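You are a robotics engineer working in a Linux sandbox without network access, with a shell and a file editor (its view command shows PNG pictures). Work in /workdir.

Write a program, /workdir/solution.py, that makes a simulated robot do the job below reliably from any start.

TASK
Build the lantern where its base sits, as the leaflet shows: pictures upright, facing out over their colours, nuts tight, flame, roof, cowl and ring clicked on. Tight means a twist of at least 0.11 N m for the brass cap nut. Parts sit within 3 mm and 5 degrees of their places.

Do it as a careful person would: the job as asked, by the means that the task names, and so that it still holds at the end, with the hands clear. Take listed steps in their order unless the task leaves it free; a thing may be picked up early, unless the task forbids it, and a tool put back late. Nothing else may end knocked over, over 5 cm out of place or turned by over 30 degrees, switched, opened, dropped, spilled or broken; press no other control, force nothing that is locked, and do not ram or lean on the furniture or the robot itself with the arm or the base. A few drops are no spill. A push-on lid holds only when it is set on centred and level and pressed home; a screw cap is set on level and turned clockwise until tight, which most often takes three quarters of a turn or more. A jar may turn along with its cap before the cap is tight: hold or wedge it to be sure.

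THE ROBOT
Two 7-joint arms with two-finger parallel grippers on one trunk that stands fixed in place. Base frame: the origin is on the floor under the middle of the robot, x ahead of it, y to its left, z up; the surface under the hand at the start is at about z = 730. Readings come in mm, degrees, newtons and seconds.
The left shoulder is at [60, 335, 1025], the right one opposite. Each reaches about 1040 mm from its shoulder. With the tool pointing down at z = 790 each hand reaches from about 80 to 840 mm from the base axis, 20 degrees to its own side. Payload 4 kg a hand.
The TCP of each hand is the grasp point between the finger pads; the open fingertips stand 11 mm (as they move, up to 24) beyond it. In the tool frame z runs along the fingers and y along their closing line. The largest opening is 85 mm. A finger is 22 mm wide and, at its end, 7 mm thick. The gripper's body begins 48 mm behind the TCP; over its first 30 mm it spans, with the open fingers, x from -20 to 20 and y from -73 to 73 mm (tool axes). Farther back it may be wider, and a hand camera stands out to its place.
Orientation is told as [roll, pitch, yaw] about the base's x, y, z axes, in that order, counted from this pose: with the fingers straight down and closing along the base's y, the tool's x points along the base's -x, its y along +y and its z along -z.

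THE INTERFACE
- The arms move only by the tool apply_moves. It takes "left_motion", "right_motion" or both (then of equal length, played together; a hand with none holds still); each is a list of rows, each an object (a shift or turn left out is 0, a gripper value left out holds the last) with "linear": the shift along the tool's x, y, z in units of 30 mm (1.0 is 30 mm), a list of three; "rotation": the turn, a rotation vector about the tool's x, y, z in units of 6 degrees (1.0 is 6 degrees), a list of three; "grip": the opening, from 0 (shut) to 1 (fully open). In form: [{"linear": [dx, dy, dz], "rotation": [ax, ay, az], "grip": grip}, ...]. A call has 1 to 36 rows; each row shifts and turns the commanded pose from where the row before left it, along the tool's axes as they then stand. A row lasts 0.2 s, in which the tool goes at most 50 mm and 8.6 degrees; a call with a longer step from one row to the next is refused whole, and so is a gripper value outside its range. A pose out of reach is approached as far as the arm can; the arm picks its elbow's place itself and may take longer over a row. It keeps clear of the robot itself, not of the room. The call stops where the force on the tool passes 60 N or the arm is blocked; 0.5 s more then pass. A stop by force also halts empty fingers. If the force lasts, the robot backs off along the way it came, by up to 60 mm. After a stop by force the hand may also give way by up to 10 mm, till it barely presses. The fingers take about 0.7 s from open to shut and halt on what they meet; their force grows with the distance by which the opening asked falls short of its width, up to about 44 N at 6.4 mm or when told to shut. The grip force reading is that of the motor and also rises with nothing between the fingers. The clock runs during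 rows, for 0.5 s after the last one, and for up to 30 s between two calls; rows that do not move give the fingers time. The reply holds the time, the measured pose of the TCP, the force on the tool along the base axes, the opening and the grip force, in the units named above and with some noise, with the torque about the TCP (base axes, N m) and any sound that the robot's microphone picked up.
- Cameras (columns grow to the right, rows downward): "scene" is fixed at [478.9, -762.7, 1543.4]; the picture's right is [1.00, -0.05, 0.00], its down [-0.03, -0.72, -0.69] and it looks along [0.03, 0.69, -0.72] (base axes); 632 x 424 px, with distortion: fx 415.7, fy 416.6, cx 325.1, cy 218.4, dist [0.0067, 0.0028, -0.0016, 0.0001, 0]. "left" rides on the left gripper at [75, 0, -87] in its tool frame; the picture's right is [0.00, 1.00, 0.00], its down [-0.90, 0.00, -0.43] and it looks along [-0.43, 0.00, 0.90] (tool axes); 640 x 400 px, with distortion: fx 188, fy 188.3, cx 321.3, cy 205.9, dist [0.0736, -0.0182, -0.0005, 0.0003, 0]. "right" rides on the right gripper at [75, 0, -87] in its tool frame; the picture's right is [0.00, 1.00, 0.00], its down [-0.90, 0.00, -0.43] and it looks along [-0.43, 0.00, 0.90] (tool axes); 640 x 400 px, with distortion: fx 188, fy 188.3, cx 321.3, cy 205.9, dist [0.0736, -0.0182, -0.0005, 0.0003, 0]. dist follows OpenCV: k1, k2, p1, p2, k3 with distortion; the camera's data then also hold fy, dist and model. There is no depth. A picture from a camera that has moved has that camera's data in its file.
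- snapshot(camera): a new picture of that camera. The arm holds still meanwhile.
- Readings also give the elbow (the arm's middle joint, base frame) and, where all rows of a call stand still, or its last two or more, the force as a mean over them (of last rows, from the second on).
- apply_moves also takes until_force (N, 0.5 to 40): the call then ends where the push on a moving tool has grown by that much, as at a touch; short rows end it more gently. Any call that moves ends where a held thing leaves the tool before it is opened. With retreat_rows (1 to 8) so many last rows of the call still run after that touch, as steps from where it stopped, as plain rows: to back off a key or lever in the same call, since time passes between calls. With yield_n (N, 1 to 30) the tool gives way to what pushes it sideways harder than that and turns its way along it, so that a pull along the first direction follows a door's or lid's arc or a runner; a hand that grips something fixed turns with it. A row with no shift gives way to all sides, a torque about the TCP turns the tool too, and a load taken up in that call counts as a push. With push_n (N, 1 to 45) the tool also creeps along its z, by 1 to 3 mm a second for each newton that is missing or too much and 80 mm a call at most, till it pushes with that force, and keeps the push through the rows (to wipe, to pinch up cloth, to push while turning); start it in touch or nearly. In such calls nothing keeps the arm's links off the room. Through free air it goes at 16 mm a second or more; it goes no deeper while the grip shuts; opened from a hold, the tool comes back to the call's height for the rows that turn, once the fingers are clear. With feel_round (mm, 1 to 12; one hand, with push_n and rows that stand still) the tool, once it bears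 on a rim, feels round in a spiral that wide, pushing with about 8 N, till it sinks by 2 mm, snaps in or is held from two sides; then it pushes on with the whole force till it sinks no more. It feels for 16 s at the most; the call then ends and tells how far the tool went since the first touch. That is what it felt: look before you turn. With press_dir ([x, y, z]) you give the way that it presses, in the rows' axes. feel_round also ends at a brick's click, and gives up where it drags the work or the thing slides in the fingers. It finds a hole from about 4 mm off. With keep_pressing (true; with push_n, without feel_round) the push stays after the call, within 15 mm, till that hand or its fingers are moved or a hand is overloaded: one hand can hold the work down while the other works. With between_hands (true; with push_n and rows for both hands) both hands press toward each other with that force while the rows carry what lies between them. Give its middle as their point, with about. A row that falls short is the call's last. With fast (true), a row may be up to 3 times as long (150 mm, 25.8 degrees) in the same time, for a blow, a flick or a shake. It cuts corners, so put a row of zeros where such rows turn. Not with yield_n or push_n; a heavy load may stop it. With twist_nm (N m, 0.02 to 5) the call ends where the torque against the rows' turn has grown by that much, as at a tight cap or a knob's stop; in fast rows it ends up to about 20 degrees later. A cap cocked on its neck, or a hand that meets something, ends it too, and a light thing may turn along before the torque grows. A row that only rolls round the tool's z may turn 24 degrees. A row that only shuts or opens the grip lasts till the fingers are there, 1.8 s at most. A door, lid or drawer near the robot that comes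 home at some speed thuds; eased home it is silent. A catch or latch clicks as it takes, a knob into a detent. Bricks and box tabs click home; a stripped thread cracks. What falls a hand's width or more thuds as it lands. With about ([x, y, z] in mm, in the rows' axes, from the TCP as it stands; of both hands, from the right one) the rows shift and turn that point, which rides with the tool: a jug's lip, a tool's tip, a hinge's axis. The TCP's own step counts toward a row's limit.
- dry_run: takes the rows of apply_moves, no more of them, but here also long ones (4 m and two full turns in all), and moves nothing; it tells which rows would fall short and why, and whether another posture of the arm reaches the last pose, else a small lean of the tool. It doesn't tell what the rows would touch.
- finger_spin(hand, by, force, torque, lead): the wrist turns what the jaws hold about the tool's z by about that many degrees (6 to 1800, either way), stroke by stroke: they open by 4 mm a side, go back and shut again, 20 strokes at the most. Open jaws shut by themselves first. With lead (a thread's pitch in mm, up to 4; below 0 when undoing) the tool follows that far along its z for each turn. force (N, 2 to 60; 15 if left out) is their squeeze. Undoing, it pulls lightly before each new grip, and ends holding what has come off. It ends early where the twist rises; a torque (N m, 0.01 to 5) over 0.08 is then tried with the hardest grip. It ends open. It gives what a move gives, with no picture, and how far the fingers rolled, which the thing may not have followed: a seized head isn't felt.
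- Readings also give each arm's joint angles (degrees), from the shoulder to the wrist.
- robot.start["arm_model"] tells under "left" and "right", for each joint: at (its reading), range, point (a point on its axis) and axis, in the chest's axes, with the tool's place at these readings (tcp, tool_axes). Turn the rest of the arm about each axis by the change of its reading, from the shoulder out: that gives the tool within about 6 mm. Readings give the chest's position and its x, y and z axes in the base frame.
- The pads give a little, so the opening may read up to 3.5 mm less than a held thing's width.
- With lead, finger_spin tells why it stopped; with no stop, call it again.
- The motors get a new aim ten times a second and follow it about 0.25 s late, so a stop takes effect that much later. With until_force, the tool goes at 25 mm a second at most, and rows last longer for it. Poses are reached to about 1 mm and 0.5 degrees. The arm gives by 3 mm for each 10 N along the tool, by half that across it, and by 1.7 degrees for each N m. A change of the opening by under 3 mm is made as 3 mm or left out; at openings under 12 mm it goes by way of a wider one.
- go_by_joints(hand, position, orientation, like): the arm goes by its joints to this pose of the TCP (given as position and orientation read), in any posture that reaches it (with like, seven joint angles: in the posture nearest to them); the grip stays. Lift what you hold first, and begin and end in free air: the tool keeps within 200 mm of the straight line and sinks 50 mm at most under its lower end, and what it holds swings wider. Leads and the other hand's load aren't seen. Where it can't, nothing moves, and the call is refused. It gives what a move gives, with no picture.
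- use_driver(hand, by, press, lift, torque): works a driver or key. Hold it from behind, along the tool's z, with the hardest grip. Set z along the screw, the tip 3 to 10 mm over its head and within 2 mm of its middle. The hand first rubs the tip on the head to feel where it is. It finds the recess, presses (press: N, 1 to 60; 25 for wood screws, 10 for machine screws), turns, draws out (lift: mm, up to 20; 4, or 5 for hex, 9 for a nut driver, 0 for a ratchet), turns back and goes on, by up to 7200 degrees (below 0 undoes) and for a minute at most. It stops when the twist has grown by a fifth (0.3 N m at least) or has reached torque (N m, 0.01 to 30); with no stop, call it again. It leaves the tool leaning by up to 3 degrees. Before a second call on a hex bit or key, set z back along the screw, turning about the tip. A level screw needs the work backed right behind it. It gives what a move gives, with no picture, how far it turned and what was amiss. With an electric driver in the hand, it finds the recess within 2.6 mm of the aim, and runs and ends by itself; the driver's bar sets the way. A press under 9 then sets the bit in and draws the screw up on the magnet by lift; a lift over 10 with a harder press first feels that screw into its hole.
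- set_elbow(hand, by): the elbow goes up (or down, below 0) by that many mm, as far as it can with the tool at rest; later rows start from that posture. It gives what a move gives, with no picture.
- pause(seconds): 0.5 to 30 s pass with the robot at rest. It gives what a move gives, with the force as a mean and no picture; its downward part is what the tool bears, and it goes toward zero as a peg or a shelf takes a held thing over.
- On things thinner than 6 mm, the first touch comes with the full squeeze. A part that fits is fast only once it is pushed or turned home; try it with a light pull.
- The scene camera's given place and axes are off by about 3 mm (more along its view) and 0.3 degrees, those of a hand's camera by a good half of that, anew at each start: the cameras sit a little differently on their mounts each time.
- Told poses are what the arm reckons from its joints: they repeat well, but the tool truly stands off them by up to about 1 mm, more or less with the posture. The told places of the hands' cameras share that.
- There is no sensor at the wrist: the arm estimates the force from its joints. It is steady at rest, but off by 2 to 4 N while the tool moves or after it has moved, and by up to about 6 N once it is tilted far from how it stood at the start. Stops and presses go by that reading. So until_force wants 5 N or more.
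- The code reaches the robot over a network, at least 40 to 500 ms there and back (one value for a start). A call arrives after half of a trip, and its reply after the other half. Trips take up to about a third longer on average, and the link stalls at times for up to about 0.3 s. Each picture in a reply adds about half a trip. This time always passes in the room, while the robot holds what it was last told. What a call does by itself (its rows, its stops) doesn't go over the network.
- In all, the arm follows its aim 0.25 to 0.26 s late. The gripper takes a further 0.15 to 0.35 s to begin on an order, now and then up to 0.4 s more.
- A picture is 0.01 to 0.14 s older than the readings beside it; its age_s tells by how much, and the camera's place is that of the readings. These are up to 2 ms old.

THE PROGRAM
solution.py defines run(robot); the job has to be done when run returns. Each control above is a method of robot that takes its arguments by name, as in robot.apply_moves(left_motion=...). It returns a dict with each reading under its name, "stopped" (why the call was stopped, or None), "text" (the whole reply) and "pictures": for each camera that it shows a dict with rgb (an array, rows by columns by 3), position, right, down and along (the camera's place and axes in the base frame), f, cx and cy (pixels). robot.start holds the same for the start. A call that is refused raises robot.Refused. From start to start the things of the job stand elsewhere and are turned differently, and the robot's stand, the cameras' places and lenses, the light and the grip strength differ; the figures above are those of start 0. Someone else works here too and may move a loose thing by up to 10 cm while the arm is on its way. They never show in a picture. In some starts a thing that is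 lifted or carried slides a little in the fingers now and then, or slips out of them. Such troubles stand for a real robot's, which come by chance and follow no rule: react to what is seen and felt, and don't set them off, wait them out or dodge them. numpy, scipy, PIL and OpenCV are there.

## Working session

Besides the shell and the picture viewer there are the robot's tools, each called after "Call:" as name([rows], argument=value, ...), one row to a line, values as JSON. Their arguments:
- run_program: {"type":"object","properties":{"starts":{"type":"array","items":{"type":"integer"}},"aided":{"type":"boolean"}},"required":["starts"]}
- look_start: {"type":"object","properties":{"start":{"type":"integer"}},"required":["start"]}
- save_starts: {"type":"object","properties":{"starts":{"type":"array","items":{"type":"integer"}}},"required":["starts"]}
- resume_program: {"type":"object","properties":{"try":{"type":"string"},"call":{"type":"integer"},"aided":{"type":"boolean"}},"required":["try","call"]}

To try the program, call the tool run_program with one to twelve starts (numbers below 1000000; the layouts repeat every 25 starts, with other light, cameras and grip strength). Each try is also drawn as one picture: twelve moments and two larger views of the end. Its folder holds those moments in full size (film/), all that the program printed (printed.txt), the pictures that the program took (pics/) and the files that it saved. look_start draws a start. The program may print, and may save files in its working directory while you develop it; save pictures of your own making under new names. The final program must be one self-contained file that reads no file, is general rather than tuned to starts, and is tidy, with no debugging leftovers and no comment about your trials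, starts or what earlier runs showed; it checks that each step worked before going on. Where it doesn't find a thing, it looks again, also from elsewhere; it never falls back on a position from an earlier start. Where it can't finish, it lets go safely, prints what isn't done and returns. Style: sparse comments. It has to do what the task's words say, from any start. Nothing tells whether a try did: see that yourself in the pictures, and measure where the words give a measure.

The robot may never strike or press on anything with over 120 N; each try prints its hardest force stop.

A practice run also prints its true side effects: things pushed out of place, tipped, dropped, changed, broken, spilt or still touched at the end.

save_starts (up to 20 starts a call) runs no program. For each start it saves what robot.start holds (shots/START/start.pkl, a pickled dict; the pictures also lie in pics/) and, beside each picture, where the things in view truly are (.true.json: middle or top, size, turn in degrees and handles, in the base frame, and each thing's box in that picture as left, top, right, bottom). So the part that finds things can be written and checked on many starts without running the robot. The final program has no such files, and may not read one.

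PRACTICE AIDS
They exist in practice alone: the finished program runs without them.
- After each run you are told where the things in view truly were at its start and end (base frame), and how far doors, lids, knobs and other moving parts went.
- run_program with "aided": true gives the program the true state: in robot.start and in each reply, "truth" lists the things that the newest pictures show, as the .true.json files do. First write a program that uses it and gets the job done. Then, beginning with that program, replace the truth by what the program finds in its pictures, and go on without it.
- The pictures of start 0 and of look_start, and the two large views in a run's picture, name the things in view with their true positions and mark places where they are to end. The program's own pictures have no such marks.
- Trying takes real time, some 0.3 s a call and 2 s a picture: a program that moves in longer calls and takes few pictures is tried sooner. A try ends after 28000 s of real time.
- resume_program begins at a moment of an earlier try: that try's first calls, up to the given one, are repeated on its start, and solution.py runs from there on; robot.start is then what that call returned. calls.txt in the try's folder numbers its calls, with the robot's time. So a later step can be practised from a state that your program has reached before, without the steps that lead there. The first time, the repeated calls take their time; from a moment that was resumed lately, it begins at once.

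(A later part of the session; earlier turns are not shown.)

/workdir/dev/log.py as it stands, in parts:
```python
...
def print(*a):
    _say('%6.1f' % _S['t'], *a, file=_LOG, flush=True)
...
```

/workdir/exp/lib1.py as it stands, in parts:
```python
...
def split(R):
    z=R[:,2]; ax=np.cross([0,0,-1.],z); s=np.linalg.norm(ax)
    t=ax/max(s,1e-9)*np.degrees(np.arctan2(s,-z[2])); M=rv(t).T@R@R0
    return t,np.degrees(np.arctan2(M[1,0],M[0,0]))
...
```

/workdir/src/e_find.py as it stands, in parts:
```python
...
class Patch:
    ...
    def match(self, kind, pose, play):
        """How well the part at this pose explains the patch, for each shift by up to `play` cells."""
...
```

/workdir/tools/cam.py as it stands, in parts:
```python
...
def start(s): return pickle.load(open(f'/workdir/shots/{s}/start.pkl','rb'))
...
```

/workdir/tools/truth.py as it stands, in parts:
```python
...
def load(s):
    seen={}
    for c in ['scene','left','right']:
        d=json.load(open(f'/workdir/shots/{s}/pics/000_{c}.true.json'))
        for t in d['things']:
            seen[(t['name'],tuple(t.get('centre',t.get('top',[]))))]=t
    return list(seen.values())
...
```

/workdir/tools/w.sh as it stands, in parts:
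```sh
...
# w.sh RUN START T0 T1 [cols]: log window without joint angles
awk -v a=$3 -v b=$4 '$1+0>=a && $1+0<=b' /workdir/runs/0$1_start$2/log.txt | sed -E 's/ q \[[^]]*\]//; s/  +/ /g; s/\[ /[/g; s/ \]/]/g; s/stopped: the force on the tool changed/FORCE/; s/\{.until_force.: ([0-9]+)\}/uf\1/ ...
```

```bash
cd /workdir && python - <<'E'
import pickle,numpy as np
np.set_printoptions(precision=3,suppress=True,linewidth=200)
s=pickle.load(open('shots/0/start.pkl','rb'))
for side in 'left','right':
    m=s['arm_model'][side]
    for k,v in m.items(): print(side,k,np.array(v).tolist())
print(s.keys())
E
ls tools exp
```

```text
left at [0.48, 32.99, -36.96, 77.22, 19.71, 76.17, 142.41]
left range [[-175.0, 175.0], [-126.0, 126.0], [-175.0, 175.0], [2.0, 145.0], [-175.0, 175.0], [-117.0, 117.0], [-175.0, 175.0]]
left point [[60.0, 330.0, -128.4], [60.0, 335.4, 0.0], [174.6, 340.8, 176.5], [285.9, 334.8, 355.0], [443.0, 206.1, 307.4], [524.3, 143.2, 282.1], [524.3, 143.1, 114.6]]
left axis [[0.0, 0.0, -1.0], [0.0083, 1.0, 0.0], [0.5444, -0.0045, 0.8388], [0.511, 0.7948, -0.3274], [0.7691, -0.5928, -0.2387], [0.6105, 0.792, 0.0001], [0.0004, -0.0001, -1.0]]
left slides [False, False, False, False, False, False, False]
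left tcp [524.3, 143.0, -27.4]
left tool_axes [[-1.0, 0.0006, -0.0004], [0.0006, 1.0, -0.0001], [0.0004, -0.0001, -1.0]]
right at [-29.54, 33.99, -67.7, 88.85, 31.81, 78.7, 138.92]
right range [[-175.0, 175.0], [-126.0, 126.0], [-175.0, 175.0], [2.0, 145.0], [-175.0, 175.0], [-117.0, 117.0], [-175.0, 175.0]]
right point [[60.0, -330.0, -128.4], [57.4, -334.7, 0.0], [156.5, -398.2, 174.4], [255.8, -451.7, 352.2], [406.8, -312.9, 314.7], [485.1, -244.5, 294.0], [485.0, -244.3, 126.6]]
right axis [[0.0, 0.0, 1.0], [0.4931, 0.87, 0.0], [-0.4863, 0.2756, -0.8292], [-0.4804, 0.7084, 0.5172], [-0.7395, -0.6442, 0.1954], [-0.6568, 0.7541, 0.0003], [-0.0001, -0.0006, 1.0]]
right slides [False, False, False, False, False, False, False]
right tcp [485.0, -244.2, -15.5]
right tool_axes [[-1.0, 0.0005, -0.0001], [0.0005, 1.0, 0.0006], [0.0001, 0.0006, -1.0]]
dict_keys(['stopped', 'text', 'time', 'left_position', 'left_orientation', 'left_contact_force', 'left_moment', 'left_finger_gap', 'left_grasp_force', 'left_joint angles', 'left_elbow', 'right_position', 'right_orientation', 'right_contact_force', 'right_moment', 'right_finger_gap', 'right_grasp_force', 'right_joint angles', 'right_elbow', 'chest position', 'chest axes', 'pictures', 'arm_model'])
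exp:
e1.py
e2.py
e3.py
e4.py
e5.py
e6.py
e7.py
e8.py
lib0.py
lib1.py
x14.py

tools:
all.sh
cal0.py
cal1.py
cal_start0.pkl
cam.py
chk.py
det.py
dev.py
ed.py
ev.sh
fake.py
found0.pkl
found1.pkl
found10.pkl
found11.pkl
found12.pkl
found13.pkl
found14.pkl
found15.pkl
found16.pkl
found17.pkl
found18.pkl
found19.pkl
found2.pkl
found20.pkl
found21.pkl
found22.pkl
found23.pkl
found24.pkl
found3.pkl
found4.pkl
found5.pkl
found6.pkl
found7.pkl
found8.pkl
found9.pkl
lg.sh
meas.py
mk.sh
moved.py
pl.py
sights.py
slides.py
smoke.py
sv.py
truth.py
w.sh
why.py
```

```bash
cd /workdir && cat > tools/flips.py <<'E'
import re,sys,glob,numpy as np
for d in sorted(glob.glob('runs/0%s_start*'%sys.argv[1]), key=lambda s:int(s.split('start')[1])):
    print(d); last={}
    for l in open(d+'/log.txt'):
        m=re.match(r'\s*([\d.]+)\s+([lr]) (.*?) F .* q \[([^]]*)\]',l)
        if not m: continue
        q=np.array(m[4].split(),int); s=(q[1]>0,q[5]>0)
        if last.get(m[2],((True,True),))[0]!=s:
            if m[2] in last: print('    ',re.sub(r'\s+',' ',last[m[2]][1]))
            print('  ->',m[1],m[2],re.sub(r'\s+',' ',m[3]),q)
        last[m[2]]=s,'%s %s %s %s'%(m[1],m[2],m[3],q)
E
python tools/flips.py 15 | cut -c1-150 | head -150
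```

```text
runs/015_start0
     793.4 r move 19 [ 418.8 -445.4 1001.8] [ 0.2 10.1 -179.5] [-54 8 -38 109 3 55 16]
  -> 816.6 r post_helper 17 [613.2 -50.7 900.8] [ -0.5 60. -120.1] [-31  63 -62 110   8  -6  59]
     816.6 r post_helper 17 [613.2 -50.7 900.8] [ -0.5 60. -120.1] [-31 63 -62 110 8 -6 59]
  -> 847.9 r move 17 [ 418.9 -445.8 1001.8] [ -0.1 10.2 -179.8] [-54   8 -37 109   2  55  17]
     2078.5 l move 23 [420.8 445.3 996.5] [ 0.3 10.6 179.7] [ 23 7 50 112 -13 54 33]
  -> 2119.7 l post_helper 18 [555.2 -26.7 951.5] [ 0.9 60. -179.4] [ 93  47  56 112 -94 -12  36]
     2142.4 r move 18 [ 415.9 -444.3 999.2] [ -0.1 10. -179.8] [-15 6 7 111 -5 55 25]
  -> 2180.3 r move 35 [456.2 19.6 811.6] [ -3.7 -44.1 46.2] [ 56  41  19 133  14 -38 163]
runs/015_start1
     471.6 r move 1 [ 489.4 -418.9 816.6] [ 22.2 -24.8 -14.3] [ -61 42 -41 127 -49 3 -109]
  -> 473.3 r pick 2 [ 490.2 -412.7 800.3] [ 22.2 -24.8 -15.3] [ -62   47  -45  128  -49   -4 -109]
     481.3 r lift 5 [ 487.2 -417.3 817.3] [ 22.2 -24.8 -15.8] [ -62 42 -43 128 -47 0 -113]
  -> 489.4 r move 36 [ 560.9 -406.7 804.2] [ -45.4 32.6 -148.2] [-59  89 -78  66  30  81  49]
     729.0 r move 22 [ 423.8 -444.9 1000.1] [ 0. 10.1 -179.9] [-78 20 -73 108 21 57 -2]
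  -> 753.4 r post_helper 19 [530. -26.4 916.9] [ 0.1 59.8 150.3] [ -97  -52 -139   95   42   44 -118]
     1165.2 l move 23 [ 422.2 446.6 1000.6] [ 0. 10.2 179.7] [-35 7 -15 109 -2 54 21]
  -> 1421.1 l post_helper 20 [656.2 -72. 918.9] [ 0.8 75. -179.5] [  92   82   77   97   26   -4 -108]
     1421.1 l post_helper 20 [656.2 -72. 918.9] [ 0.8 75. -179.5] [ 92 82 77 97 26 -4 -108]
  -> 1445.4 l move 20 [ 422.4 446.5 1000.9] [ 0.2 10.3 179.7] [-38   7 -18 109  -2  55  21]
runs/015_start3
     342.2 l move 16 [ 421. 446.1 1000.2] [ 0.1 10.4 179.9] [-34 7 -14 110 -2 54 22]
  -> 442.2 l post_helper 36 [ 531.2 19.3 1239.9] [ -8.3 64.7 -160. ] [ -86  -40 -109   68   22   68  -68]
     442.2 l post_helper 36 [ 531.2 19.3 1239.9] [ -8.3 64.7 -160. ] [ -86 -40 -109 68 22 68 -68]
  -> 446.6 l move 18 [420.8 445. 999.1] [ 0. 10. 179.9] [-81  35 -93 108  40  68 -24]
     799.5 r move 19 [ 415.2 -443.3 999.8] [ 0. 9.9 -180. ] [-78 16 -70 109 16 56 2]
  -> 822.7 r post_helper 17 [612.1 -50.9 899.4] [ 0.4 59.9 -119.9] [-29  59 -57 111  40  -9  24]
     822.7 r post_helper 17 [612.1 -50.9 899.4] [ 0.4 59.9 -119.9] [-29 59 -57 111 40 -9 24]
  -> 854.5 r move 17 [ 415.1 -443.4 1000.2] [ 0.1 9.9 179.8] [-78  16 -70 109  16  56   2]
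runs/015_start4
     606.8 r move 20 [ 421.5 -446.6 1000.5] [ 0.3 10.2 -179.8] [-56 9 -40 109 4 54 15]
  -> 629.8 r post_helper 20 [529.1 14.9 917.5] [ -0.1 60. 150.4] [ -93  -58 -133   87   30   47 -109]
     629.8 r post_helper 20 [529.1 14.9 917.5] [ -0.1 60. 150.4] [ -93 -58 -133 87 30 47 -109]
  -> 658.9 r move 20 [ 421.9 -446.5 999.7] [ 0. 10.3 -179.8] [-80  40 -97 108  45  71 -28]
     2228.6 l move 21 [ 417.4 445.2 1000. ] [ 0.2 9.9 -179.7] [-79 18 -72 109 19 57 -1]
  -> 2270.0 l post_helper 20 [579.2 -20.5 924. ] [ 0.1 74.9 -149.7] [ -98  -66 -136   79   46   54 -122]
runs/015_start6
     638.9 r move 19 [ 414.7 -443.8 1000.6] [ 0. 10. 179.9] [-50 7 -32 110 1 54 18]
  -> 659.7 r post_helper 17 [613.1 -51.1 898.6] [ -0.5 60. -120.8] [-31  64 -63 110  -1  -7  68]
     659.7 r post_helper 17 [613.1 -51.1 898.6] [ -0.5 60. -120.8] [-31 64 -63 110 -1 -7 68]
  -> 686.4 r move 17 [ 414.8 -443.4 1000.7] [ 0.1 10. 179.7] [-47   7 -30 110   1  54  18]
     882.4 l move 22 [ 420. 444.9 1002.4] [ -0.3 10.1 179.7] [-16 6 5 110 -5 55 24]
  -> 924.0 l post_helper 21 [655.9 -79.7 917.2] [ -0.2 75. 179.6] [ 92  81  76  96   8  -2 -89]
     924.0 l post_helper 21 [655.9 -79.7 917.2] [ -0.2 75. 179.6] [ 92 81 76 96 8 -2 -89]
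  -> 945.0 l move 21 [ 419.6 444.7 1002.5] [ -0.2 10.2 179.9] [-11   6  10 110  -6  55  24]
     2148.7 r move 16 [491.5 -36.2 824.4] [ 0.2 0.3 -149.9] [ 13 48 -38 88 34 56 -31]
  -> 2159.9 r move 34 [536.6 -29.3 805.4] [ -0.3 -49.5 60.5] [-22  66 -57 120 -20 -21 -96]
     2172.6 r pick 3 [535.2 -29.9 805.2] [ 1.2 -49.1 59.2] [-22 66 -57 120 -21 -20 -96]
  -> 2177.9 r move 23 [ 417.6 -444.5 998.8] [ -0.2 9.4 -179.9] [-79  19 -74 108  20  58  -2]
     2193.2 r move 16 [483.1 -50.9 824.4] [ 0. -0.3 -149.7] [ 11 48 -39 90 34 55 -30]
  -> 2201.8 r move 29 [521.9 -14.2 805.2] [ 0.5 -45.9 47.1] [  -1   52  -38  125   -9  -32 -137]
     2210.2 r lift 5 [522.6 -14.8 806.5] [ 0. -46.4 47.3] [ -1 52 -37 125 -9 -33 -137]
  -> 2218.1 r move 36 [ 579.9 -315.3 816.6] [-19.2 48.5 -88.8] [ -38   97 -102   52   52  104   79]
runs/015_start9
     344.9 l move 8 [470.6 109. 774.8] [ 0.1 20. 89.8] [-13 51 -45 109 33 27 44]
  -> 362.3 l move 35 [472.3 30.2 813.3] [ 0.3 -35.6 -43.9] [  -5   51  -54  127  -52  -35 -103]
     370.3 l lift 5 [473.2 28.9 813.7] [ 0.2 -36.1 -43.4] [ -5 51 -55 127 -52 -36 -104]
  -> 378.3 l move 36 [ 539. -277.6 803.8] [ 0.1 54.1 90.2] [ 10  83 -67  70  43  20  38]
     686.2 r move 19 [ 418.2 -446.1 1000.4] [ -0.2 9.8 179.8] [ -5 6 18 110 -7 55 26]
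  -> 709.0 r post_helper 18 [613.3 -3.5 900. ] [ -0.6 60. -120.9] [-28  75 -77 109 -53 -20 125]
     709.0 r post_helper 18 [613.3 -3.5 900. ] [ -0.6 60. -120.9] [-28 75 -77 109 -53 -20 125]
  -> 739.4 r move 18 [ 418.5 -446.1 1000.6] [ -0.3 9.9 179.7] [ -9   6  14 110  -6  55  26]
runs/015_start10
     690.2 r move 19 [ 417.3 -444.7 1001.9] [ 0. 9.4 -180. ] [-71 13 -60 108 11 56 7]
  -> 713.9 r post_helper 17 [612.2 -50. 899. ] [ -1.2 59.7 -121.2] [-30  61 -59 110  31  -7  34]
     713.9 r post_helper 17 [612.2 -50. 899. ] [ -1.2 59.7 -121.2] [-30 61 -59 110 31 -7 34]
  -> 745.9 r move 17 [ 417.1 -444.4 1001.7] [ -0.2 9.5 179.8] [-71  13 -59 108  10  56   8]
     1025.1 l move 24 [ 420. 445.3 1003.7] [ -0.2 9.8 179.9] [ 15 6 40 110 -9 56 29]
  -> 1136.5 l post_helper 21 [656.9 -80. 917.7] [ 0. 74.6 -179.7] [ 92  80  75  95 -23  -1 -58]
     1136.5 l post_helper 21 [656.9 -80. 917.7] [ 0. 74.6 -179.7] [ 92 80 75 95 -23 -1 -58]
  -> 1159.8 l move 21 [ 419.8 445.2 1003.5] [ 0. 10. -179.8] [ 20   6  45 111 -10  56  30]
runs/015_start16
     576.6 r move 18 [ 421.2 -445.9 1001.5] [ 0.1 9.8 -179.7] [-62 11 -48 108 7 55 12]
  -> 600.5 r post_helper 18 [526.7 -37.8 916.7] [ 0.8 59.8 150.6] [ -92  -56 -129   96   32   40 -110]
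     600.5 r post_helper 18 [526.7 -37.8 916.7] [ 0.8 59.8 150.6] [ -92 -56 -129 96 32 40 -110]
  -> 633.7 r move 19 [ 419.9 -446.1 1002. ] [ 0.1 9.6 179.9] [ -79   43 -100  108   47   75  -31]
     714.1 r post_helper 17 [613.9 -54.1 899.5] [ -0.4 59.6 -120.4] [-35 75 -77 110 115 17 -40]
  -> 837.2 r move 17 [ 420.5 -446.6 1002.9] [ 0.4 9.8 179.9] [  -4    6   19  110  174  -56 -155]
     837.2 r move 17 [ 420.5 -446.6 1002.9] [ 0.4 9.8 179.9] [ -4 6 19 110 174 -56 -155]
  -> 867.6 r post_helper 17 [582.3 -26.5 924.1] [ 0.1 59.7 -180. ] [  71   40   31  116  115   28 -163]
     867.6 r post_helper 17 [582.3 -26.5 924.1] [ 0.1 59.7 -180. ] [ 71 40 31 116 115 28 -163]
  -> 897.0 r move 17 [ 420.6 -445.9 1002.6] [ 0.2 9.6 179.8] [  47   18   86  111  153  -62 -131]
runs/015_start19
     686.0 r move 21 [ 418.8 -445.5 1000.5] [ 0. 9.9 179.9] [-68 12 -56 109 9 55 10]
  -> 709.5 r post_helper 19 [613.6 47. 899. ] [ 0.5 60.1 -119.6] [-11  56 -49 106  26 -15  28]
     709.5 r post_helper 19 [613.6 47. 899. ] [ 0.5 60.1 -119.6] [-11 56 -49 106 26 -15 28]
  -> 734.0 r move 19 [ 418.8 -446.4 1000.5] [ 0.1 9.9 -179.9] [-69  12 -56 109  10  55   9]
     2263.1 r move 19 [ 418.9 -445.3 998.6] [ 0. 10. 179.9] [-55 9 -39 109 3 54 15]
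  -> 2300.4 r move 23 [504.6 60. 807.5] [ -4.9 -50.1 68.9] [-12  73 -65 118 -33 -33 -81]
     2309.1 r lift 5 [504. 60.3 806.9] [ -4.9 -49.7 68.6] [-12 72 -65 118 -33 -33 -81]
  -> 2316.5 r move 33 [515.2 151.1 819. ] [ -0.5 51. -90.4] [ -5  76 -66  91  46  18  34]
runs/015_start21
     641.8 r move 19 [ 417. -445.1 999.8] [ 0. 10.2 179.8] [-69 11 -56 109 8 54 10]
  -> 663.3 r post_helper 17 [614.8 -51.4 899.6] [ -0.1 60. -120.2] [-30  62 -60 110  24  -7  41]
     663.3 r post_helper 17 [614.8 -51.4 899.6] [ -0.1 60. -120.2] [-30 62 -60 110 24 -7 41]
  -> 701.3 r move 17 [ 417.7 -445.2 1001. ] [ -0.2 10. 179.9] [-66  11 -51 109   7  55  12]
runs/015_start23
     612.8 r move 22 [ 416.9 -444.3 1001.2] [ 0.3 10. -179.9] [-32 6 -12 110 -2 55 21]
  -> 641.0 r post_helper 18 [527.1 -26.1 915.5] [ 0.4 59.9 150.4] [ -93  -55 -133   95   35   42 -113]
     1322.3 l move 20 [ 418.4 444.6 1000.8] [ -0.1 10.1 179.9] [ -7 6 15 111 -6 55 25]
  -> 1345.2 l post_helper 20 [655.2 -68.1 918.2] [ -0.4 75. 180. ] [ 92  80  75  98  -4  -3 -77]
     1345.2 l post_helper 20 [655.2 -68.1 918.2] [ -0.4 75. 180. ] [ 92 80 75 98 -4 -3 -77]
  -> 1362.8 l move 20 [ 418.2 444.2 1000.9] [ -0.2 10.1 -180. ] [ -2   6  20 111  -7  55  26]
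     1627.6 l move 23 [ 417.6 444.7 1001.2] [ 0.1 10.2 -179.9] [ -4 5 19 111 -7 55 26]
  -> 1876.6 l post_helper 20 [540.1 -69.8 873.9] [ 0. 60.3 -179.9] [ 89  55  43 107 -91 -21  27]
     1876.6 l post_helper 20 [540.1 -69.8 873.9] [ 0. 60.3 -179.9] [ 89 55 43 107 -91 -21 27]
  -> 1897.5 l move 20 [ 417.6 444.8 1000.9] [ 0. 10.3 -179.9] [ 48  16  85 112 -26  60  48]
     2393.8 r move 33 [ 567.9 -350.4 808.9] [ 0. -20. -59.9] [-131 -76 -90 101 -73 67 171]
  -> 2399.4 r move 10 [ 531.8 -301.4 808.3] [ 0.1 -35.6 -27.4] [-144  -39 -151  128  -34  -12  170]
     2411.0 r pick 3 [ 531.8 -300.4 807.5] [ 0.5 -35.6 -27.5] [-139 -41 -144 128 -10 -10 145]
  -> 2416.8 r move 25 [ 416.9 -443.1 1000. ] [ -0.2 9.9 179.8] [-141  -20  -99  109  -30   63   53]
runs/015_start24
     396.1 r move 18 [ 568.7 -167. 775.5] [ 0. 19.9 -59.6] [-20 68 -59 78 39 63 83]
  -> 406.6 r move 24 [525.2 -90.9 814.8] [ 12.6 35.5 -162.5] [ 75  47  48 122  49  -7 -83]
     415.0 r lift 5 [523.5 -89.2 814.5] [ 12. 35.4 -163.4] [ 74 47 47 122 49 -7 -83]
  -> 422.1 r move 23 [ 588.8 -360.7 805.1] [ 0.1 -54.1 100. ] [-41  74 -39  59  -8  82 -58]
     599.4 r move 18 [ 417.6 -446.7 998.8] [ -0.3 9.7 -179.9] [-76 16 -67 109 15 56 4]
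  -> 624.9 r post_helper 18 [528.5 -37. 916.6] [ -0.2 59.9 150. ] [ -92  -56 -129   97   32   39 -111]
     624.9 r post_helper 18 [528.5 -37. 916.6] [ -0.2 59.9 150. ] [ -92 -56 -129 97 32 39 -111]
  -> 664.0 r move 19 [ 417.4 -446.6 999.4] [ -0.1 9.9 -179.6] [ -80   44 -101  109   48   76  -32]
     987.4 l move 22 [ 420.7 444.1 1002.3] [ 0. 9.8 179.9] [-35 7 -16 109 -2 55 20]
  -> 1027.0 l post_helper 21 [655.4 -81.3 918.1] [ -0.7 75. 179.2] [  92   81   76   96   30   -1 -112]
     1027.0 l post_helper 21 [655.4 -81.3 918.1] [ -0.7 75. 179.2] [ 92 81 76 96 30 -1 -112]
  -> 1048.3 l move 21 [ 420.8 444.1 1001.8] [ -0.1 9.8 179.8] [-34   7 -14 109  -2  55  20]
     1575.5 r lift 5 [554.6 -48.6 811. ] [ 0.3 -45.5 9.5] [ 50 44 13 122 147 28 0]
  -> 1578.8 r move 13 [597. -75.9 949.1] [ -0.1 -45. -19.9] [ 88  61  85 100 132 -37 -20]
```

```bash
cd /workdir && grep -l dry_run exp/* ; grep -h -i -A3 "dry" runs/00*/printed.txt | head -30; cat tools/why.py; grep -E "FOUND|SITE" runs/015_start0/log.txt | cut -c1-150 | grep -E "nut|SITE|ring|cowl"; grep -E "LOCATED cap" runs/015_start0/log.txt | cut -c1-150;  grep -E "FOUND cap|LOCATED cap" runs/015_start21/log.txt | cut -c1-150
```

```text
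exp/e2.py
"""why.py START PART STAGE [CHAIN]"""
import sys; sys.path.insert(0,'/workdir/tools')
from pl import *
s,i,k,*c=map(int,sys.argv[1:]); b,sc,poses=setup(s); stage(sc,poses,k)
p=sc.parts[i] if i>=0 else max(sc.parts[13:17],key=lambda p:p.centre[0] if i==-1 else -p.pose[2,2])
for _ in range(sum(c)): p.pose=one(b,p)[0].goal
print(p.name,p.centre,p.pose[:3,2]); sp=Space(sc,sc.known(p)); R=[]
for pinch in [p.shape.pinch] if p.pose[2,2]>.7 else p.shape.pinches_lying:
    for t in possible_grips(sc,b.arms,p,pinch,3,(lambda P,a:P[...,2]) if c else (lambda P,a:P[...,2]*0+9)):
        T=p.pose@t.grip
        if c and t.grip[2,2]>-.4: continue
        H=hand_shape(round(t.width+9)); P=local(T,sp.points); d=np.array([x.distance(P) for x in H.solids]); a,j=np.unravel_index(d.argmin(),d.shape)
        R.append((-min(d.min(),8)+min(t.cost,12)/3,'%s w%d cost %.1f lean %2.0f cam@%4.0f post %s room %.1f/%.1f solid %d at %s'%(t.arm.side[0],t.width,t.cost,angle(T[:3,2],-Z),bearing(T[:3,0]),np.round(t.arm.posture(T)),d.min(),sp.passage(t.width+9,[T]+[t.arm.eased(withdrawn(T,d)) for d in (12,28,45)]),a,np.round(local(sc.site,sp.points[j])))))
print(len(R))
for r in sorted(R)[:int(os.environ.get('N',4))]: print('  ',r[1])
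 105.7 SITE [660.  -25.  758.4] t0.0@0 yaw -0.03 [(array([-0.4,  0.5,  0.3]), array([ 1. , -0.8, -3.2])), (array([ 0.4, -0.5, -0.3]), array([-0.4, -0.
 105.7 FOUND cap nut [472.7 157.4 748.5] 0
 105.7 FOUND cap nut [ 647.9 -159.3  748.3] 0
 105.7 FOUND cap nut [514.7 256.5 748. ] 0
 105.7 FOUND cap nut [820.5  60.7 739.1] 0
 105.7 FOUND cowl [ 517.1 -184.4  752.6] 0
 105.7 FOUND ring [457.9  15.2 745.4] 106
1083.7 LOCATED cap nut [472.9 157.1 749.9] cpu 3 TRUE-est [ 0.1 -0.1 -0.9] tilt 0/0.3 yaw 22.0
1375.5 LOCATED cap nut [ 648.  -159.3  749.1] cpu 1 TRUE-est [-0.   0.3 -0.1] tilt 0/0.3 yaw -36.0
1645.5 LOCATED cap nut [514.9 256.3 749.6] cpu 1 TRUE-est [ 0.1 -0.3 -0.6] tilt 0/0.3 yaw -169.0
1923.8 LOCATED cap nut [820.5  60.8 739.5] cpu 6 TRUE-est [ 0.5 -0.8  0.5] tilt 88/89.2 yaw -74.0
1946.8 LOCATED cap nut [820.4  60.8 739.6] cpu 6 TRUE-est [ 0.6 -0.8  0.4] tilt 88/89.2 yaw -74.0
1969.9 LOCATED cap nut [820.5  60.9 739.6] cpu 6 TRUE-est [ 0.5 -0.9  0.4] tilt 88/89.2 yaw -74.0
1993.2 LOCATED cap nut [820.4  61.  739.7] cpu 6 TRUE-est [ 0.6 -1.   0.3] tilt 88/89.3 yaw -74.0
  97.9 FOUND cap nut [797.6  11.4 748.9] 0
  97.9 FOUND cap nut [495.4  16.1 748.2] 0
  97.9 FOUND cap nut [525.3 -41.  748.3] 1
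  97.9 FOUND cap nut [507.5  75.  748.4] 1
 937.1 LOCATED cap nut [799.9   7.7 736.5] cpu 3 TRUE-est [-2.9  3.3 12.5] tilt 0/10.1 yaw -133.0
 956.1 LOCATED cap nut [797.9  11.3 748.6] cpu 3 TRUE-est [-0.9 -0.3  0.4] tilt 0/0.5 yaw -133.0
 974.7 LOCATED cap nut [799.9   7.5 736.9] cpu 3 TRUE-est [-2.9  3.5 12.1] tilt 0/10.9 yaw -133.0
 993.6 LOCATED cap nut [797.9  11.  748.4] cpu 3 TRUE-est [-0.9  0.   0.6] tilt 0/0.2 yaw -133.0
1017.0 LOCATED cap nut [495.2  15.8 749.7] cpu 2 TRUE-est [-0.2  0.2 -0.7] tilt 0/0.3 yaw -35.0
1295.7 LOCATED cap nut [525.5 -41.6 748.6] cpu 2 TRUE-est [-18.5 116.6   0.4] tilt 0/0.5 yaw -95.0
1574.7 LOCATED cap nut [507.2  75.  749.7] cpu 1 TRUE-est [-0.2 -0.  -0.7] tilt 0/0.3 yaw -95.0
1605.9 LOCATED cap nut [506.2  81.9 749.5] cpu 2 TRUE-est [-0.2  0.1 -0.5] tilt 0/0.2 yaw -103.0
```

View /workdir/runs/015_start0/film.png

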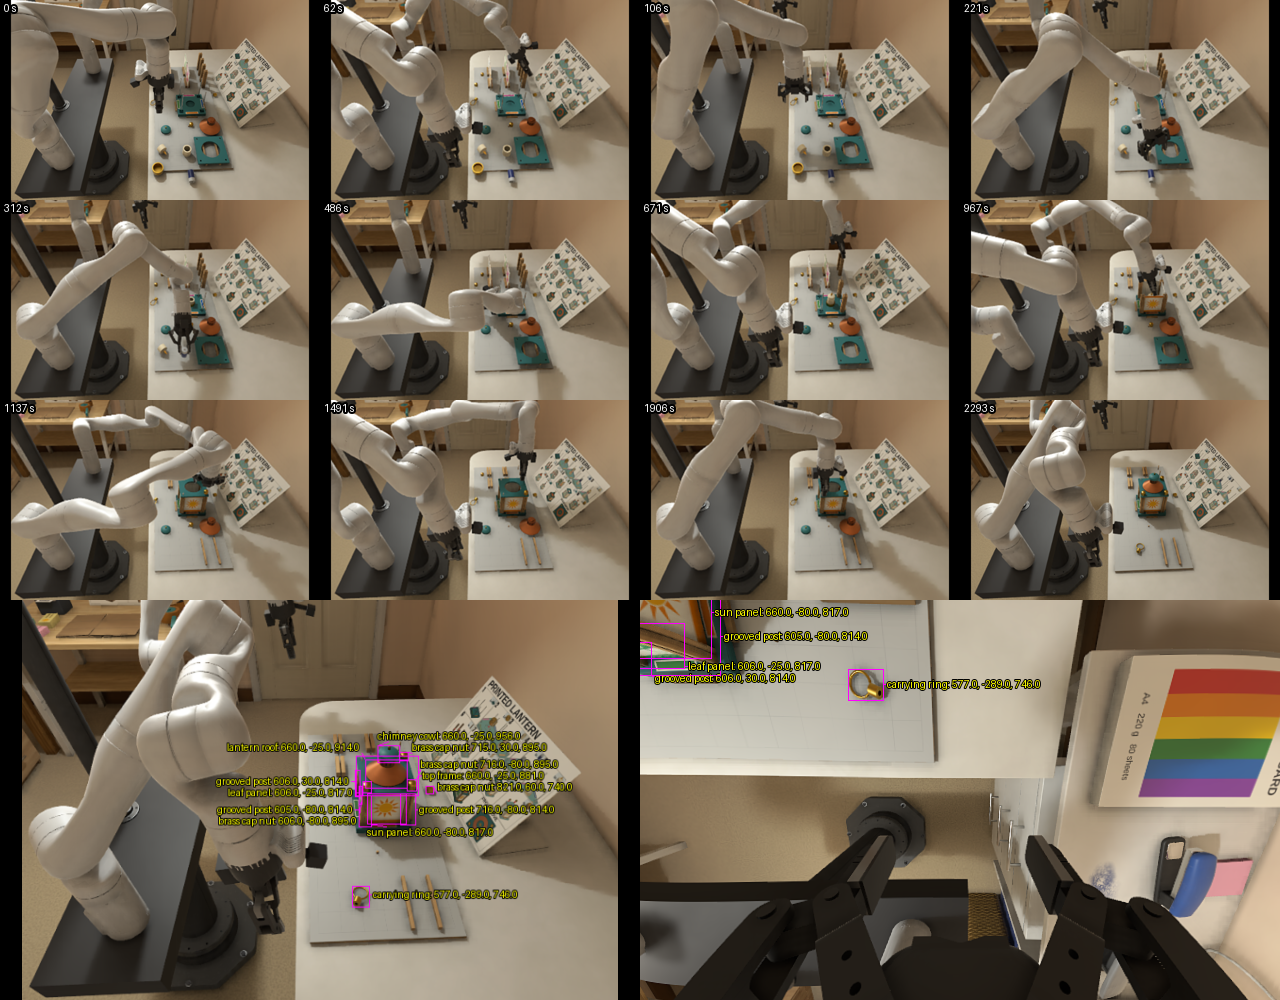

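```bash
cd /workdir && for s in 0 1 3 21 19; do echo "== $s"; grep -E "heard|DONE (flame|roof|cowl|ring)|LOWERED (flame|roof|cowl|ring)" runs/015_start$s/log.txt | sed -E 's/ q \[[^]]*\]//; s/ M \[[^]]*\]//; s/  +/ /g' | cut -c1-200; done; grep -A8 -B3 dry_run exp/e2.py | head -40
```

```text
== 0
 550.7 LOWERED flame top proud 1.7 TRUE-est [ 0.1 -0.8 0.6] tilt 0/0.1 yaw -69.0
 554.0 DONE flame top real 916 TRUE-est [-0. 1. 2.1] tilt 0/0.0 yaw -69.0
2067.7 LOWERED roof proud 2.1 
2071.5 DONE roof real 3280 
2132.9 LOWERED cowl proud 2.5 
2136.8 DONE cowl real 3340 
== 1
 553.7 LOWERED flame top proud 1.8 TRUE-est [ 0.4 -0.4 0.4] tilt 0/0.3 yaw -40.0
 557.7 DONE flame top real 879 TRUE-est [0.6 1.3 2.4] tilt 0/0.0 yaw -40.0
2256.3 LOWERED roof proud 3.0 
2259.9 DONE roof real 3711 
2318.6 LOWERED cowl proud 4.0 
2337.7 LOWERED cowl proud 3.4 
2338.7 LOWERED cowl proud 3.1 
2344.1 DONE cowl real 3844 
== 3
 564.9 LOWERED flame top proud 1.9 TRUE-est [0.5 0.7 0.2] tilt 1/0.2 yaw 98.0
 568.8 DONE flame top real 906 TRUE-est [1. 0.5 1.9] tilt 0/0.0 yaw 98.0
2275.2 LOWERED roof proud 1.7 
2278.9 DONE roof real 3597 
2340.7 LOWERED cowl proud 2.8 
2344.5 DONE cowl real 3653 
2461.7 LOWERED ring proud 3.9 
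2481.3 l lower 5 {'until_force': 7} [ 663.4 -23.6 1004.7] [ -0.5 -18. -90.1] F [-6. 2.3 2.1] g 4.5 36.8 heard: snap stopped in row 5 (left hand): the force on the tool changed by as much as was asked;
2481.3 LOWERED ring proud 3.0 
2488.0 LOWERED ring proud 2.7 
2492.3 DONE ring real 3847 
== 21
 414.0 LOWERED flame top proud 1.1 TRUE-est [ 0.7 -0.8 0.7] tilt 1/0.2 yaw 107.0
 417.0 DONE flame top real 688 TRUE-est [1.4 0.9 1.8] tilt 0/0.0 yaw 107.0
1916.7 LOWERED roof proud 2.4 
1920.1 DONE roof real 3114 
1975.6 LOWERED cowl proud 2.7 
1979.0 DONE cowl real 3173 
2144.5 LOWERED ring proud 11.1 
2155.5 LOWERED ring proud 3.4 
2156.4 LOWERED ring proud 3.3 
2162.5 DONE ring real 3387 
== 19
 477.9 LOWERED flame top proud 1.5 TRUE-est [-0.3 -0.2 0.7] tilt 1/0.3 yaw -99.0
 481.4 DONE flame top real 807 TRUE-est [ 0.7 -0.8 2.1] tilt 0/0.0 yaw -99.0
2193.9 LOWERED roof proud 2.0 
2197.7 DONE roof real 3647 
2254.1 LOWERED cowl proud 2.8 
2257.6 DONE cowl real 3706 
2378.2 LOWERED ring proud 4.0 
2397.2 LOWERED ring proud 4.1 
2403.1 LOWERED ring proud 5.2 
2415.6 LOWERED ring proud 3.5 
2434.5 LOWERED ring proud 3.9 
2438.8 LOWERED ring proud 3.8 
2453.6 LOWERED ring proud 3.9 
2472.8 l lower 5 {'until_force': 7} [ 661.7 76.9 1003.6] [ -0.6 -0.3 -90. ] F [ 0.2 0.8 -1.8] g 4.1 41.9 heard: snap, snap stopped in row 5 (left hand): the force on the tool changed by as much as was
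2474.7 LOWERED ring proud 2.4 
2477.5 DONE ring real 4124 
        b.s=robot.apply_moves(left_motion=[{'linear':[0,0,40/30]}],until_force=8); print('40 until',b.s['left_position'],b.s['left_orientation'],b.s['time'])
        b.s=robot.pause(seconds=1); print('pause',b.s['left_position'],b.s['left_orientation'],b.s['time'])
    print('real',time.time()-t0)
    print(robot.dry_run(left_motion=[{'linear':[-10,0,0]}]))
    print(robot.dry_run(left_motion=[{'rotation':[0,0,30]}]))
    print(robot.dry_run(left_motion=[{'rotation':[0,0,-10]}]))
    t0=time.time()
    b.go(h,[770,250,900],rpy(0,0,0)); b.snap(h,'post1')
    print('real',time.time()-t0)
    b.go(h,[700,310,930],rpy(0,0,0))
    b.go(h,[720,400,930],rpy(0,0,-30)); b.snap(h,'post2')
    b.go(h,[720,420,800],rpy(0,0,-30)); b.snap(h,'post3')
    b.go(h,[720,420,930],rpy(0,0,-30))
    b.go(h,[740,330,895],rpy(0,0,90)); b.snap(h,'post4')
```

```bash
cd /workdir && grep -h -E "fall short|would|reach" runs/00[0-9]*/printed.txt | cut -c1-700 | head -8; cat tools/pl.py; cat tools/fake.py; cat tools/sv.py; cat tools/dev.py
```

```text
{'stopped': None, 'text': 'left hand would fall short: row 1 (row 1: joint 4 at its end (1 is at the shoulder); short by 141.0 mm and 0.0 degrees; no clear posture reaches the last pose from here)', 'left hand would fall short': 'row 1 (row 1: joint 4 at its end (1 is at the shoulder); short by 141.0 mm and 0.0 degrees; no clear posture reaches the last pose from here)', 'truth': [{'name': 'candle cup', 'centre': [473.0, -390.0, 750.0], 'size': [48.0, 48.0, 23.0], 'yaw': 27.0, 'tilt': 0, 'foot_top_z': [739.0, 762.0]}, {'name': 'candle body', 'centre': [605.0, -315.0, 759.0], 'size': [38.0, 38.0, 40.0], 'yaw': 180.0, 'tilt': 0, 'foot_top_z': [739.0, 779.0]}, {'name': 'battery', 'centre': [612
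{'stopped': None, 'text': 'left hand would fall short: row 1 (row 1: joint 6, 7 at its end (1 is at the shoulder); short by 1.0 mm and 124.0 degrees; another posture of the arm reaches the last pose)', 'left hand would fall short': 'row 1 (row 1: joint 6, 7 at its end (1 is at the shoulder); short by 1.0 mm and 124.0 degrees; another posture of the arm reaches the last pose)', 'truth': [{'name': 'candle cup', 'centre': [473.0, -390.0, 750.0], 'size': [48.0, 48.0, 23.0], 'yaw': 27.0, 'tilt': 0, 'foot_top_z': [739.0, 762.0]}, {'name': 'candle body', 'centre': [605.0, -315.0, 759.0], 'size': [38.0, 38.0, 40.0], 'yaw': 180.0, 'tilt': 0, 'foot_top_z': [739.0, 779.0]}, {'name': 'battery', 'centre'
{'stopped': None, 'text': 'every row is in reach', 'every row is in reach': '', 'truth': [{'name': 'candle cup', 'centre': [473.0, -390.0, 750.0], 'size': [48.0, 48.0, 23.0], 'yaw': 27.0, 'tilt': 0, 'foot_top_z': [739.0, 762.0]}, {'name': 'candle body', 'centre': [605.0, -315.0, 759.0], 'size': [38.0, 38.0, 40.0], 'yaw': 180.0, 'tilt': 0, 'foot_top_z': [739.0, 779.0]}, {'name': 'battery', 'centre': [612.0, -425.0, 743.0], 'size': [26.0, 26.0, 50.0], 'yaw': 1.0, 'tilt': 90, 'foot_top_z': [728.0, 757.0]}, {'name': 'grooved post', 'centre': [760.0, 310.0, 802.0], 'size': [20.0, 20.0, 126.0], 'yaw': -90.0, 'tilt': 0, 'foot_top_z': [739.0, 865.0]}, {'name': 'grooved post', 'centre': [760.0, 250.0
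"""pl.py STARTS: for each loose part the cheapest first transfer at stages 0, 4, 8 and when due"""
import sys,time; sys.path.insert(0,'/workdir/tools')
from fake import *
def setup(s):
    b=Builder(Robot(s)); sc=b.scene=Scene(shift(660,-25+Y0.get(s,0),759)); poses=pickle.load(open(f'/workdir/tools/found{s}.pkl','rb'))
    for p,q in zip(sc.parts,poses):
        p.pose=q; sc.depth=max(sc.depth,local(sc.site,p.centre)[0]+p.shape.radius+20 if p.shape.radius<40 else 0)
    for p,k in zip(sc.parts[8:12],(2,1,0,3)): p.pose=poses[sc.parts.index(p)]=sc.site@RACKS[k]
    return b,sc,poses
def stage(sc,poses,k):
    for i,p in enumerate(sc.parts): p.pose=p.seat if i<k else poses[i]
def one(b,p):
    t=b.plan(p)
    if t: return t,'S%.1f'%t.cost
    t=plan_detour(b.arms,p,Space(b.scene,b.scene.known(p)))
    return t,('%s%.1f(%d)'%('U' if t.goal[2,2]>.9 else 'L',t.cost,t.width) if t else '--')
if __name__=='__main__':
  for s in map(int,sys.argv[1:]):
    b,sc,poses=setup(s); out=''; t0=time.time()
    for i,p in enumerate(sc.parts):
        stage(sc,poses,i); t,txt=one(b,p)
        if not t or t.cost>5.5:
            early=[]
            for k in (0,4,8):
                if k<i and len(p.shape.tilts)>1: stage(sc,poses,k); early.append(one(b,p)[1])
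            out+=' | %s%s %s: %s'%(p.name.split()[-1],np.round(local(sc.site,p.centre)[:2]).astype(int),' '.join(early),txt)
        elif txt[0]=='L':
            for _ in range(3):
                if t and txt.split()[-1][0]!='S': p.pose=t.goal; p.detours+=1; t,x=one(b,p); txt+=' '+x
            if 'L' in txt[1:] or '--' in txt: out+=' | %s chain %s'%(p.name,txt)
    print(s,int(time.time()-t0),out,flush=True)
"""Kinematic dry run of the whole builder with perception replaced by stored poses."""
import sys,time; sys.path.insert(0,'/workdir/tools')
import dev
from dev import *
cv2.setNumThreads(1)
class Robot:
    class Refused(Exception): pass
    def __init__(s,n):
        s.start=start(n); s.T={h:rpy(s.start[h+'_position'],s.start[h+'_orientation']) for h in('left','right')}; s.g={'left':85,'right':85}; s.t=0; s.n=0; s.pics=0; s.width=0; s.twists=0
    def reply(s,stopped=None,text=''):
        r={'stopped':stopped,'text':text,'time':s.t}; s.n+=1; s.t+=0.3
        for h,T in s.T.items():
            r[h+'_position']=list(T[:3,3]); r[h+'_orientation']=list(Rotation.from_matrix((T@DOWN)[:3,:3]).as_euler('xyz',degrees=True)); r[h+'_finger_gap']=s.g[h]
            r[h+'_contact_force']=[0,0,0]; r[h+'_moment']=[0,0,0]; r[h+'_grasp_force']=0; r[h+'_joint angles']=[0]*7; r[h+'_elbow']=[0,0,1400]
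        return r
    def apply_moves(s,**k):
        for h in s.T:
            for row in k.get(h+'_motion',[]):
                l=np.array(row.get('linear',[0,0,0]))*30; a=np.array(row.get('rotation',[0,0,0]))*6; f=3 if k.get('fast') else 1
                assert norm(l)<=50*f and norm(a)<=8.6*f,(l,a)
                s.T[h]=s.T[h]@shift(l)@turn(a); s.t+=max(0.2,norm(l)/25*('until_force' in k))
                if 'grip' in row: s.g[h]=max(row['grip']*85,s.width); s.t+=0.5
                arm=[a for a in s.b.arms if a.side==h][0]
                if arm.strain(s.T[h])>3: print('   strain',h,np.round(arm.posture(s.T[h])))
        s.t+=0.5
        return s.reply(text='heard: snap' if sys._getframe(4).f_code.co_name=='bear_down' or sys._getframe(5).f_code.co_name=='bear_down' else '')
    def go_by_joints(s,hand,position,orientation,like): s.T[hand]=rpy(position,orientation); s.t+=8; return s.reply()
    def pause(s,seconds): s.t+=seconds; return s.reply()
    def finger_spin(s,hand,**k): s.t+=10; s.g[hand]=28; return s.reply(text='the twist at the wrist rose to the torque asked for')
    def snapshot(s,camera):
        p=dict(s.start['pictures'][camera]); T=s.T[camera]; s.pics+=1
        p['position']=carry(T,CAMERA_AT); R=T[:3,:3]; p['right']=R@Y; p['down']=R@[-.9026,0,-.4305]; p['along']=R@[-.4305,0,.9026]
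        return {'pictures':{camera:p},'text':'','stopped':None}
def go(n,only=None):
    poses=pickle.load(open(f'/workdir/tools/found{n}.pkl','rb')); site=shift(660,-25+Y0.get(n,0),759)
    r=Robot(n); b=r.b=Builder(r)
    dev.find_base=lambda *a: site
    dev.calibrate=lambda *a:(np.eye(4),site,0.8)
    dev.fit=lambda shape,pose,*a,**k:(pose,0.8)
    def disc(self,parts,views):
        for p in parts:
            p.pose=poses[self.parts.index(p)]
            if p.pose is None: p.pose=self.laid(p.shape,turn(p.shape.tilts[1]*X),carry(site,(-150,-450,0)))
    def sp(self,views):
        for p,rack in zip([p for p in self.parts if p.mark],[RACKS[i] for i in (2,1,0,3)]): p.pose=site@rack; p.certain=True
        return True
    dev.fit_held=lambda shape,pose,*a:pose
    Scene.discover=disc; Scene.sort_panels=sp; Scene.recognise=lambda self,part,*a,**k:(0.8,part.pose); Scene.anchor=lambda *a:None
    def wrap(name):
        f=getattr(Builder,name)
        def g(*a,**k):
            t0=time.time()
            if name=='take_hold': r.width=a[2]
            if name=='pick':
                part,t=a[:2]; r.width=t.width; T=part.pose@t.grip; E=t.goal@t.grip
                print('%5.0fs %-12s at %s tilt %3.0f | %-5s cost %.1f open %d lean %2.0f->%2.0f post %s -> %s grip %s%s'%(r.t,part.name,np.round(part.centre),angle(part.pose[:3,2],Z),t.arm.side,t.cost,t.opening,angle(T[:3,2],-Z),angle(E[:3,2],-Z),np.round(t.arm.posture(T)),np.round(t.arm.posture(E)),np.round(t.grip[:3,3]),'' if apart(t.goal,part.seat)[0]<1 else ' DETOUR %s'%np.round(t.goal[:3,3])),flush=True)
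            out=f(b,*a,**k)
            if time.time()-t0>8: print('      slow',name,int(time.time()-t0))
            if name=='post_helper' and out is None: print('      no helper')
            if name=='inspect' and len(out)<3: print('      few views',len(out))
            return out
        setattr(b,name,g)
    for nm in 'pick','plan','post_helper','inspect','move','take_hold': wrap(nm)
    t0=time.time()
    try: b.build()
    except (Mishap,Lost) as m: print('STOP',m)
    print('start',n,'sim',int(r.t),'calls',r.n,'pics',r.pics,'cpu',int(time.time()-t0))
if __name__=='__main__':
    for n in map(int,sys.argv[1:]): go(n)
"""sv.py RUN START:VIEW[:KIND] ... : the fit that used this view, drawn in all its views"""
import sys; sys.path.insert(0,'/workdir/tools')
from dev import *
run=int(sys.argv[1]); L=[]; size=int(os.environ.get('S',300))
for a in sys.argv[2:]:
    s,n,*k=a.split(':'); s,n=int(s),int(n)
    kind,vs,p0,(pose,sup),tag=[f for f in rfits(run,s) if n in [m for m,_ in f[1]] and (not k or f[0]==k[0])][-1]
    for m,vp in vs:
        v=rview(run,s,m,vp); K=KINDS[kind]; c=carry(pose,K.centre); half=K.radius*1.5
        if 'sight' in tag and K.radius>60: c=carry(pose,(0,0,0 if not k else 120)); half=32 if K is POST else 80
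        L.append(label(vdots(v,carry(pose,visible_edges(v,K,pose)[0]),c,half,size),f'{s}:{m} {kind} {sup:.2f}'))
show(tile(L,int(os.environ.get('N',4))))
import sys,glob; sys.path.insert(0,'/workdir/tools')
from cam import pk,tile,show,crop,proj,start,ortho,onz,tri
import pickle,os
try: os.remove('/tmp/m.png')
except OSError: pass
for f in sorted(glob.glob('/workdir/src/*.py')): exec(compile(open(f).read(),f,'exec'))
np.set_printoptions(precision=2,suppress=True,linewidth=150)
from cal0 import adj
CAL=pickle.load(open('/workdir/tools/cal_start0.pkl','rb'))
def pic0(run,n):
    p=pk(run,n)
    if 'pictures' in p: side,p=list(p['pictures'].items())[0]; p['side']=side
    return adj(p,CAL[p['side']])
def dots(p,P,centre,half,size=450,col=(255,0,0)):
    im,M=crop(p,centre,half,size); im=im.copy()
    if len(P):
        for u,v in proj(p,P)@M[:,:2].T+M[:,2]:
            if abs(u)<5000 and abs(v)<5000: cv2.circle(im,(int(u*16),int(v*16)),14,col,-1,cv2.LINE_AA,4)
    return im[::-1,::-1].copy()
def vis(p,shape,pose):
    eye=local(pose,p['position']); P,T=shape.contour(eye); k=~shape.hides(eye,P,-0.15)
    return carry(pose,P[k]),T[k]@pose[:3,:3].T
def rpy(pos,o):
    T=shift(pos); T[:3,:3]=Rotation.from_euler('xyz',o,degrees=True).as_matrix(); return T@DOWN
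class FakeArm:
    def __init__(s): s.bias=np.zeros(3); s.mount=np.eye(4)
Y0={1:-100,23:-100,7:-50,8:-50,2:50,4:50,5:50,9:50,19:100,22:100}
SURV=[1,2,4,5,6,8,9,10,12,19,22,23]
def mkview(p,arms):
    if p['side']=='scene': v=View(p)
    else:
        a=arms[p['side']]; a.pose=shift(p['tool'][0]+a.bias); a.pose[:3,:3]=p['tool'][1]; a.gap=p['gap']; v=View(p,a)
    v.truth=p.get('truth'); return v
def survey(s):
    arms={'left':FakeArm(),'right':FakeArm()}; V={}
    for f in sorted(glob.glob(f'/workdir/runs/01[02]_start{s}/*.pkl')): V[f.split('/')[-1][:-4]]=mkview(pickle.load(open(f,'rb')),arms)
    return arms,V
def vdots(v,P,centre,half,size=300,col=(255,0,0),im=None):
    u=v.project(np.array(centre,float)); s=size/(2*half*v.scale(centre)); M=np.array([[s,0,size/2-s*u[0]],[0,s,size/2-s*u[1]]])
    im=cv2.warpAffine(np.clip(v.rgb if im is None else im,0,255).astype(np.uint8),M,(size,size),flags=cv2.INTER_CUBIC)
    if len(P):
        for a,b in v.project(P)@M[:,:2].T+M[:,2]:
            if abs(a)<5000 and abs(b)<5000: cv2.circle(im,(int(a*16),int(b*16)),13,col,-1,cv2.LINE_AA,4)
    return im[::-1,::-1].copy()
def vdraw(v,shape,pose,size=300,half=None,**k):
    return vdots(v,carry(pose,visible_edges(v,shape,pose,**k)[0]),carry(pose,shape.centre),half or shape.radius*1.5,size)
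def calibrated(s):
    arms,V=survey(s); site=shift(660,-25+Y0.get(s,0),759)
    for side,a in arms.items():
        a.mount,a.site,a.sup=calibrate([v for n,v in V.items() if n[:2]=='c'+side[0]],site@nudge(np.array([1.5,-1.5,0,0,0,1]))); a.bias=site[:3,3]-a.site[:3,3]
    return arms,V,site
def truths(V):
    out={}
    for v in V.values():
        for t in v.truth or []:
            if not any(k[0]==t['name'] and norm(np.subtract(k[1],t['centre']))<12 for k in out): out[t['name'],tuple(t['centre'])]=t
    return list(out.values())
NAMES={'cup':CUP,'body':BODY,'battery':BATTERY,'flame':FLAME,'cowl':COWL,'ring':RING,'nut':NUT,'roof':ROOF}
def mkscene(s):
    arms,V,site=calibrated(s); sc=Scene(site); hv=[v for v in V.values() if v.arm]
    P=carry(site,plane(BOARD_LOW,BOARD_HIGH,10,BOARD).reshape(-1,3))
    for a in arms.values(): a.grey=np.median(np.vstack([sample(v.tint,v.project(P))[v.shows(P)] for v in hv if v.arm is a]),0)
    sc.sort_panels(hv)
    return arms,V,hv,sc
KINDS={k:v for k,v in globals().items() if isinstance(v,Kind)}
def rview(run,s,n,pose=None):
    d=pickle.load(open(f'/workdir/runs/{run:03d}_start{s}/v/{n}.pkl','rb')); a=FakeArm()
    a.pose,a.gap,a.bias,a.mount,a.grey,a.side=d['pose'],d['gap'],d['bias'],d['mount'],d['grey'],d['side']
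    if 'survey' in d['tag']:
        fs=sorted(glob.glob(f'/workdir/runs/{run:03d}_start{s}/v/*.pkl'),key=lambda f:int(f.split('/')[-1][:-4]))
        e=next(e for e in (pickle.load(open(f,'rb')) for f in fs[n:]) if e['side']==a.side and 'survey' not in e['tag'])
        a.pose=shift(e['bias']-a.bias)@a.pose; a.bias,a.mount,a.grey=e['bias'],e['mount'],e['grey']; d['site']=e['site']
    p=dict(d['picture']); p['rgb']=cv2.imdecode(p['rgb'],1); v=View(p,a); v.d=d; v.n=n; v.truth=d['truth']
    if pose is not None: v.offset=pose[:3,3]-v.pose[:3,3]
    return v
def rscene(v):
    sc=Scene(v.d['site'])
    for p,a,b in zip(sc.parts,v.d['poses'],v.d['seats']): p.pose,p.seat=a,b
    return sc
def rfits(run,s):
    f=open(f'/workdir/runs/{run:03d}_start{s}/fits.pkl','rb'); out=[]
    try:
        while True: out.append(pickle.load(f))
    except EOFError: return out
def label(im,t):
    im=np.ascontiguousarray(im); cv2.putText(im,t,(3,13),0,0.45,(0,0,0),3); cv2.putText(im,t,(3,13),0,0.45,(255,255,0),1); return im
```

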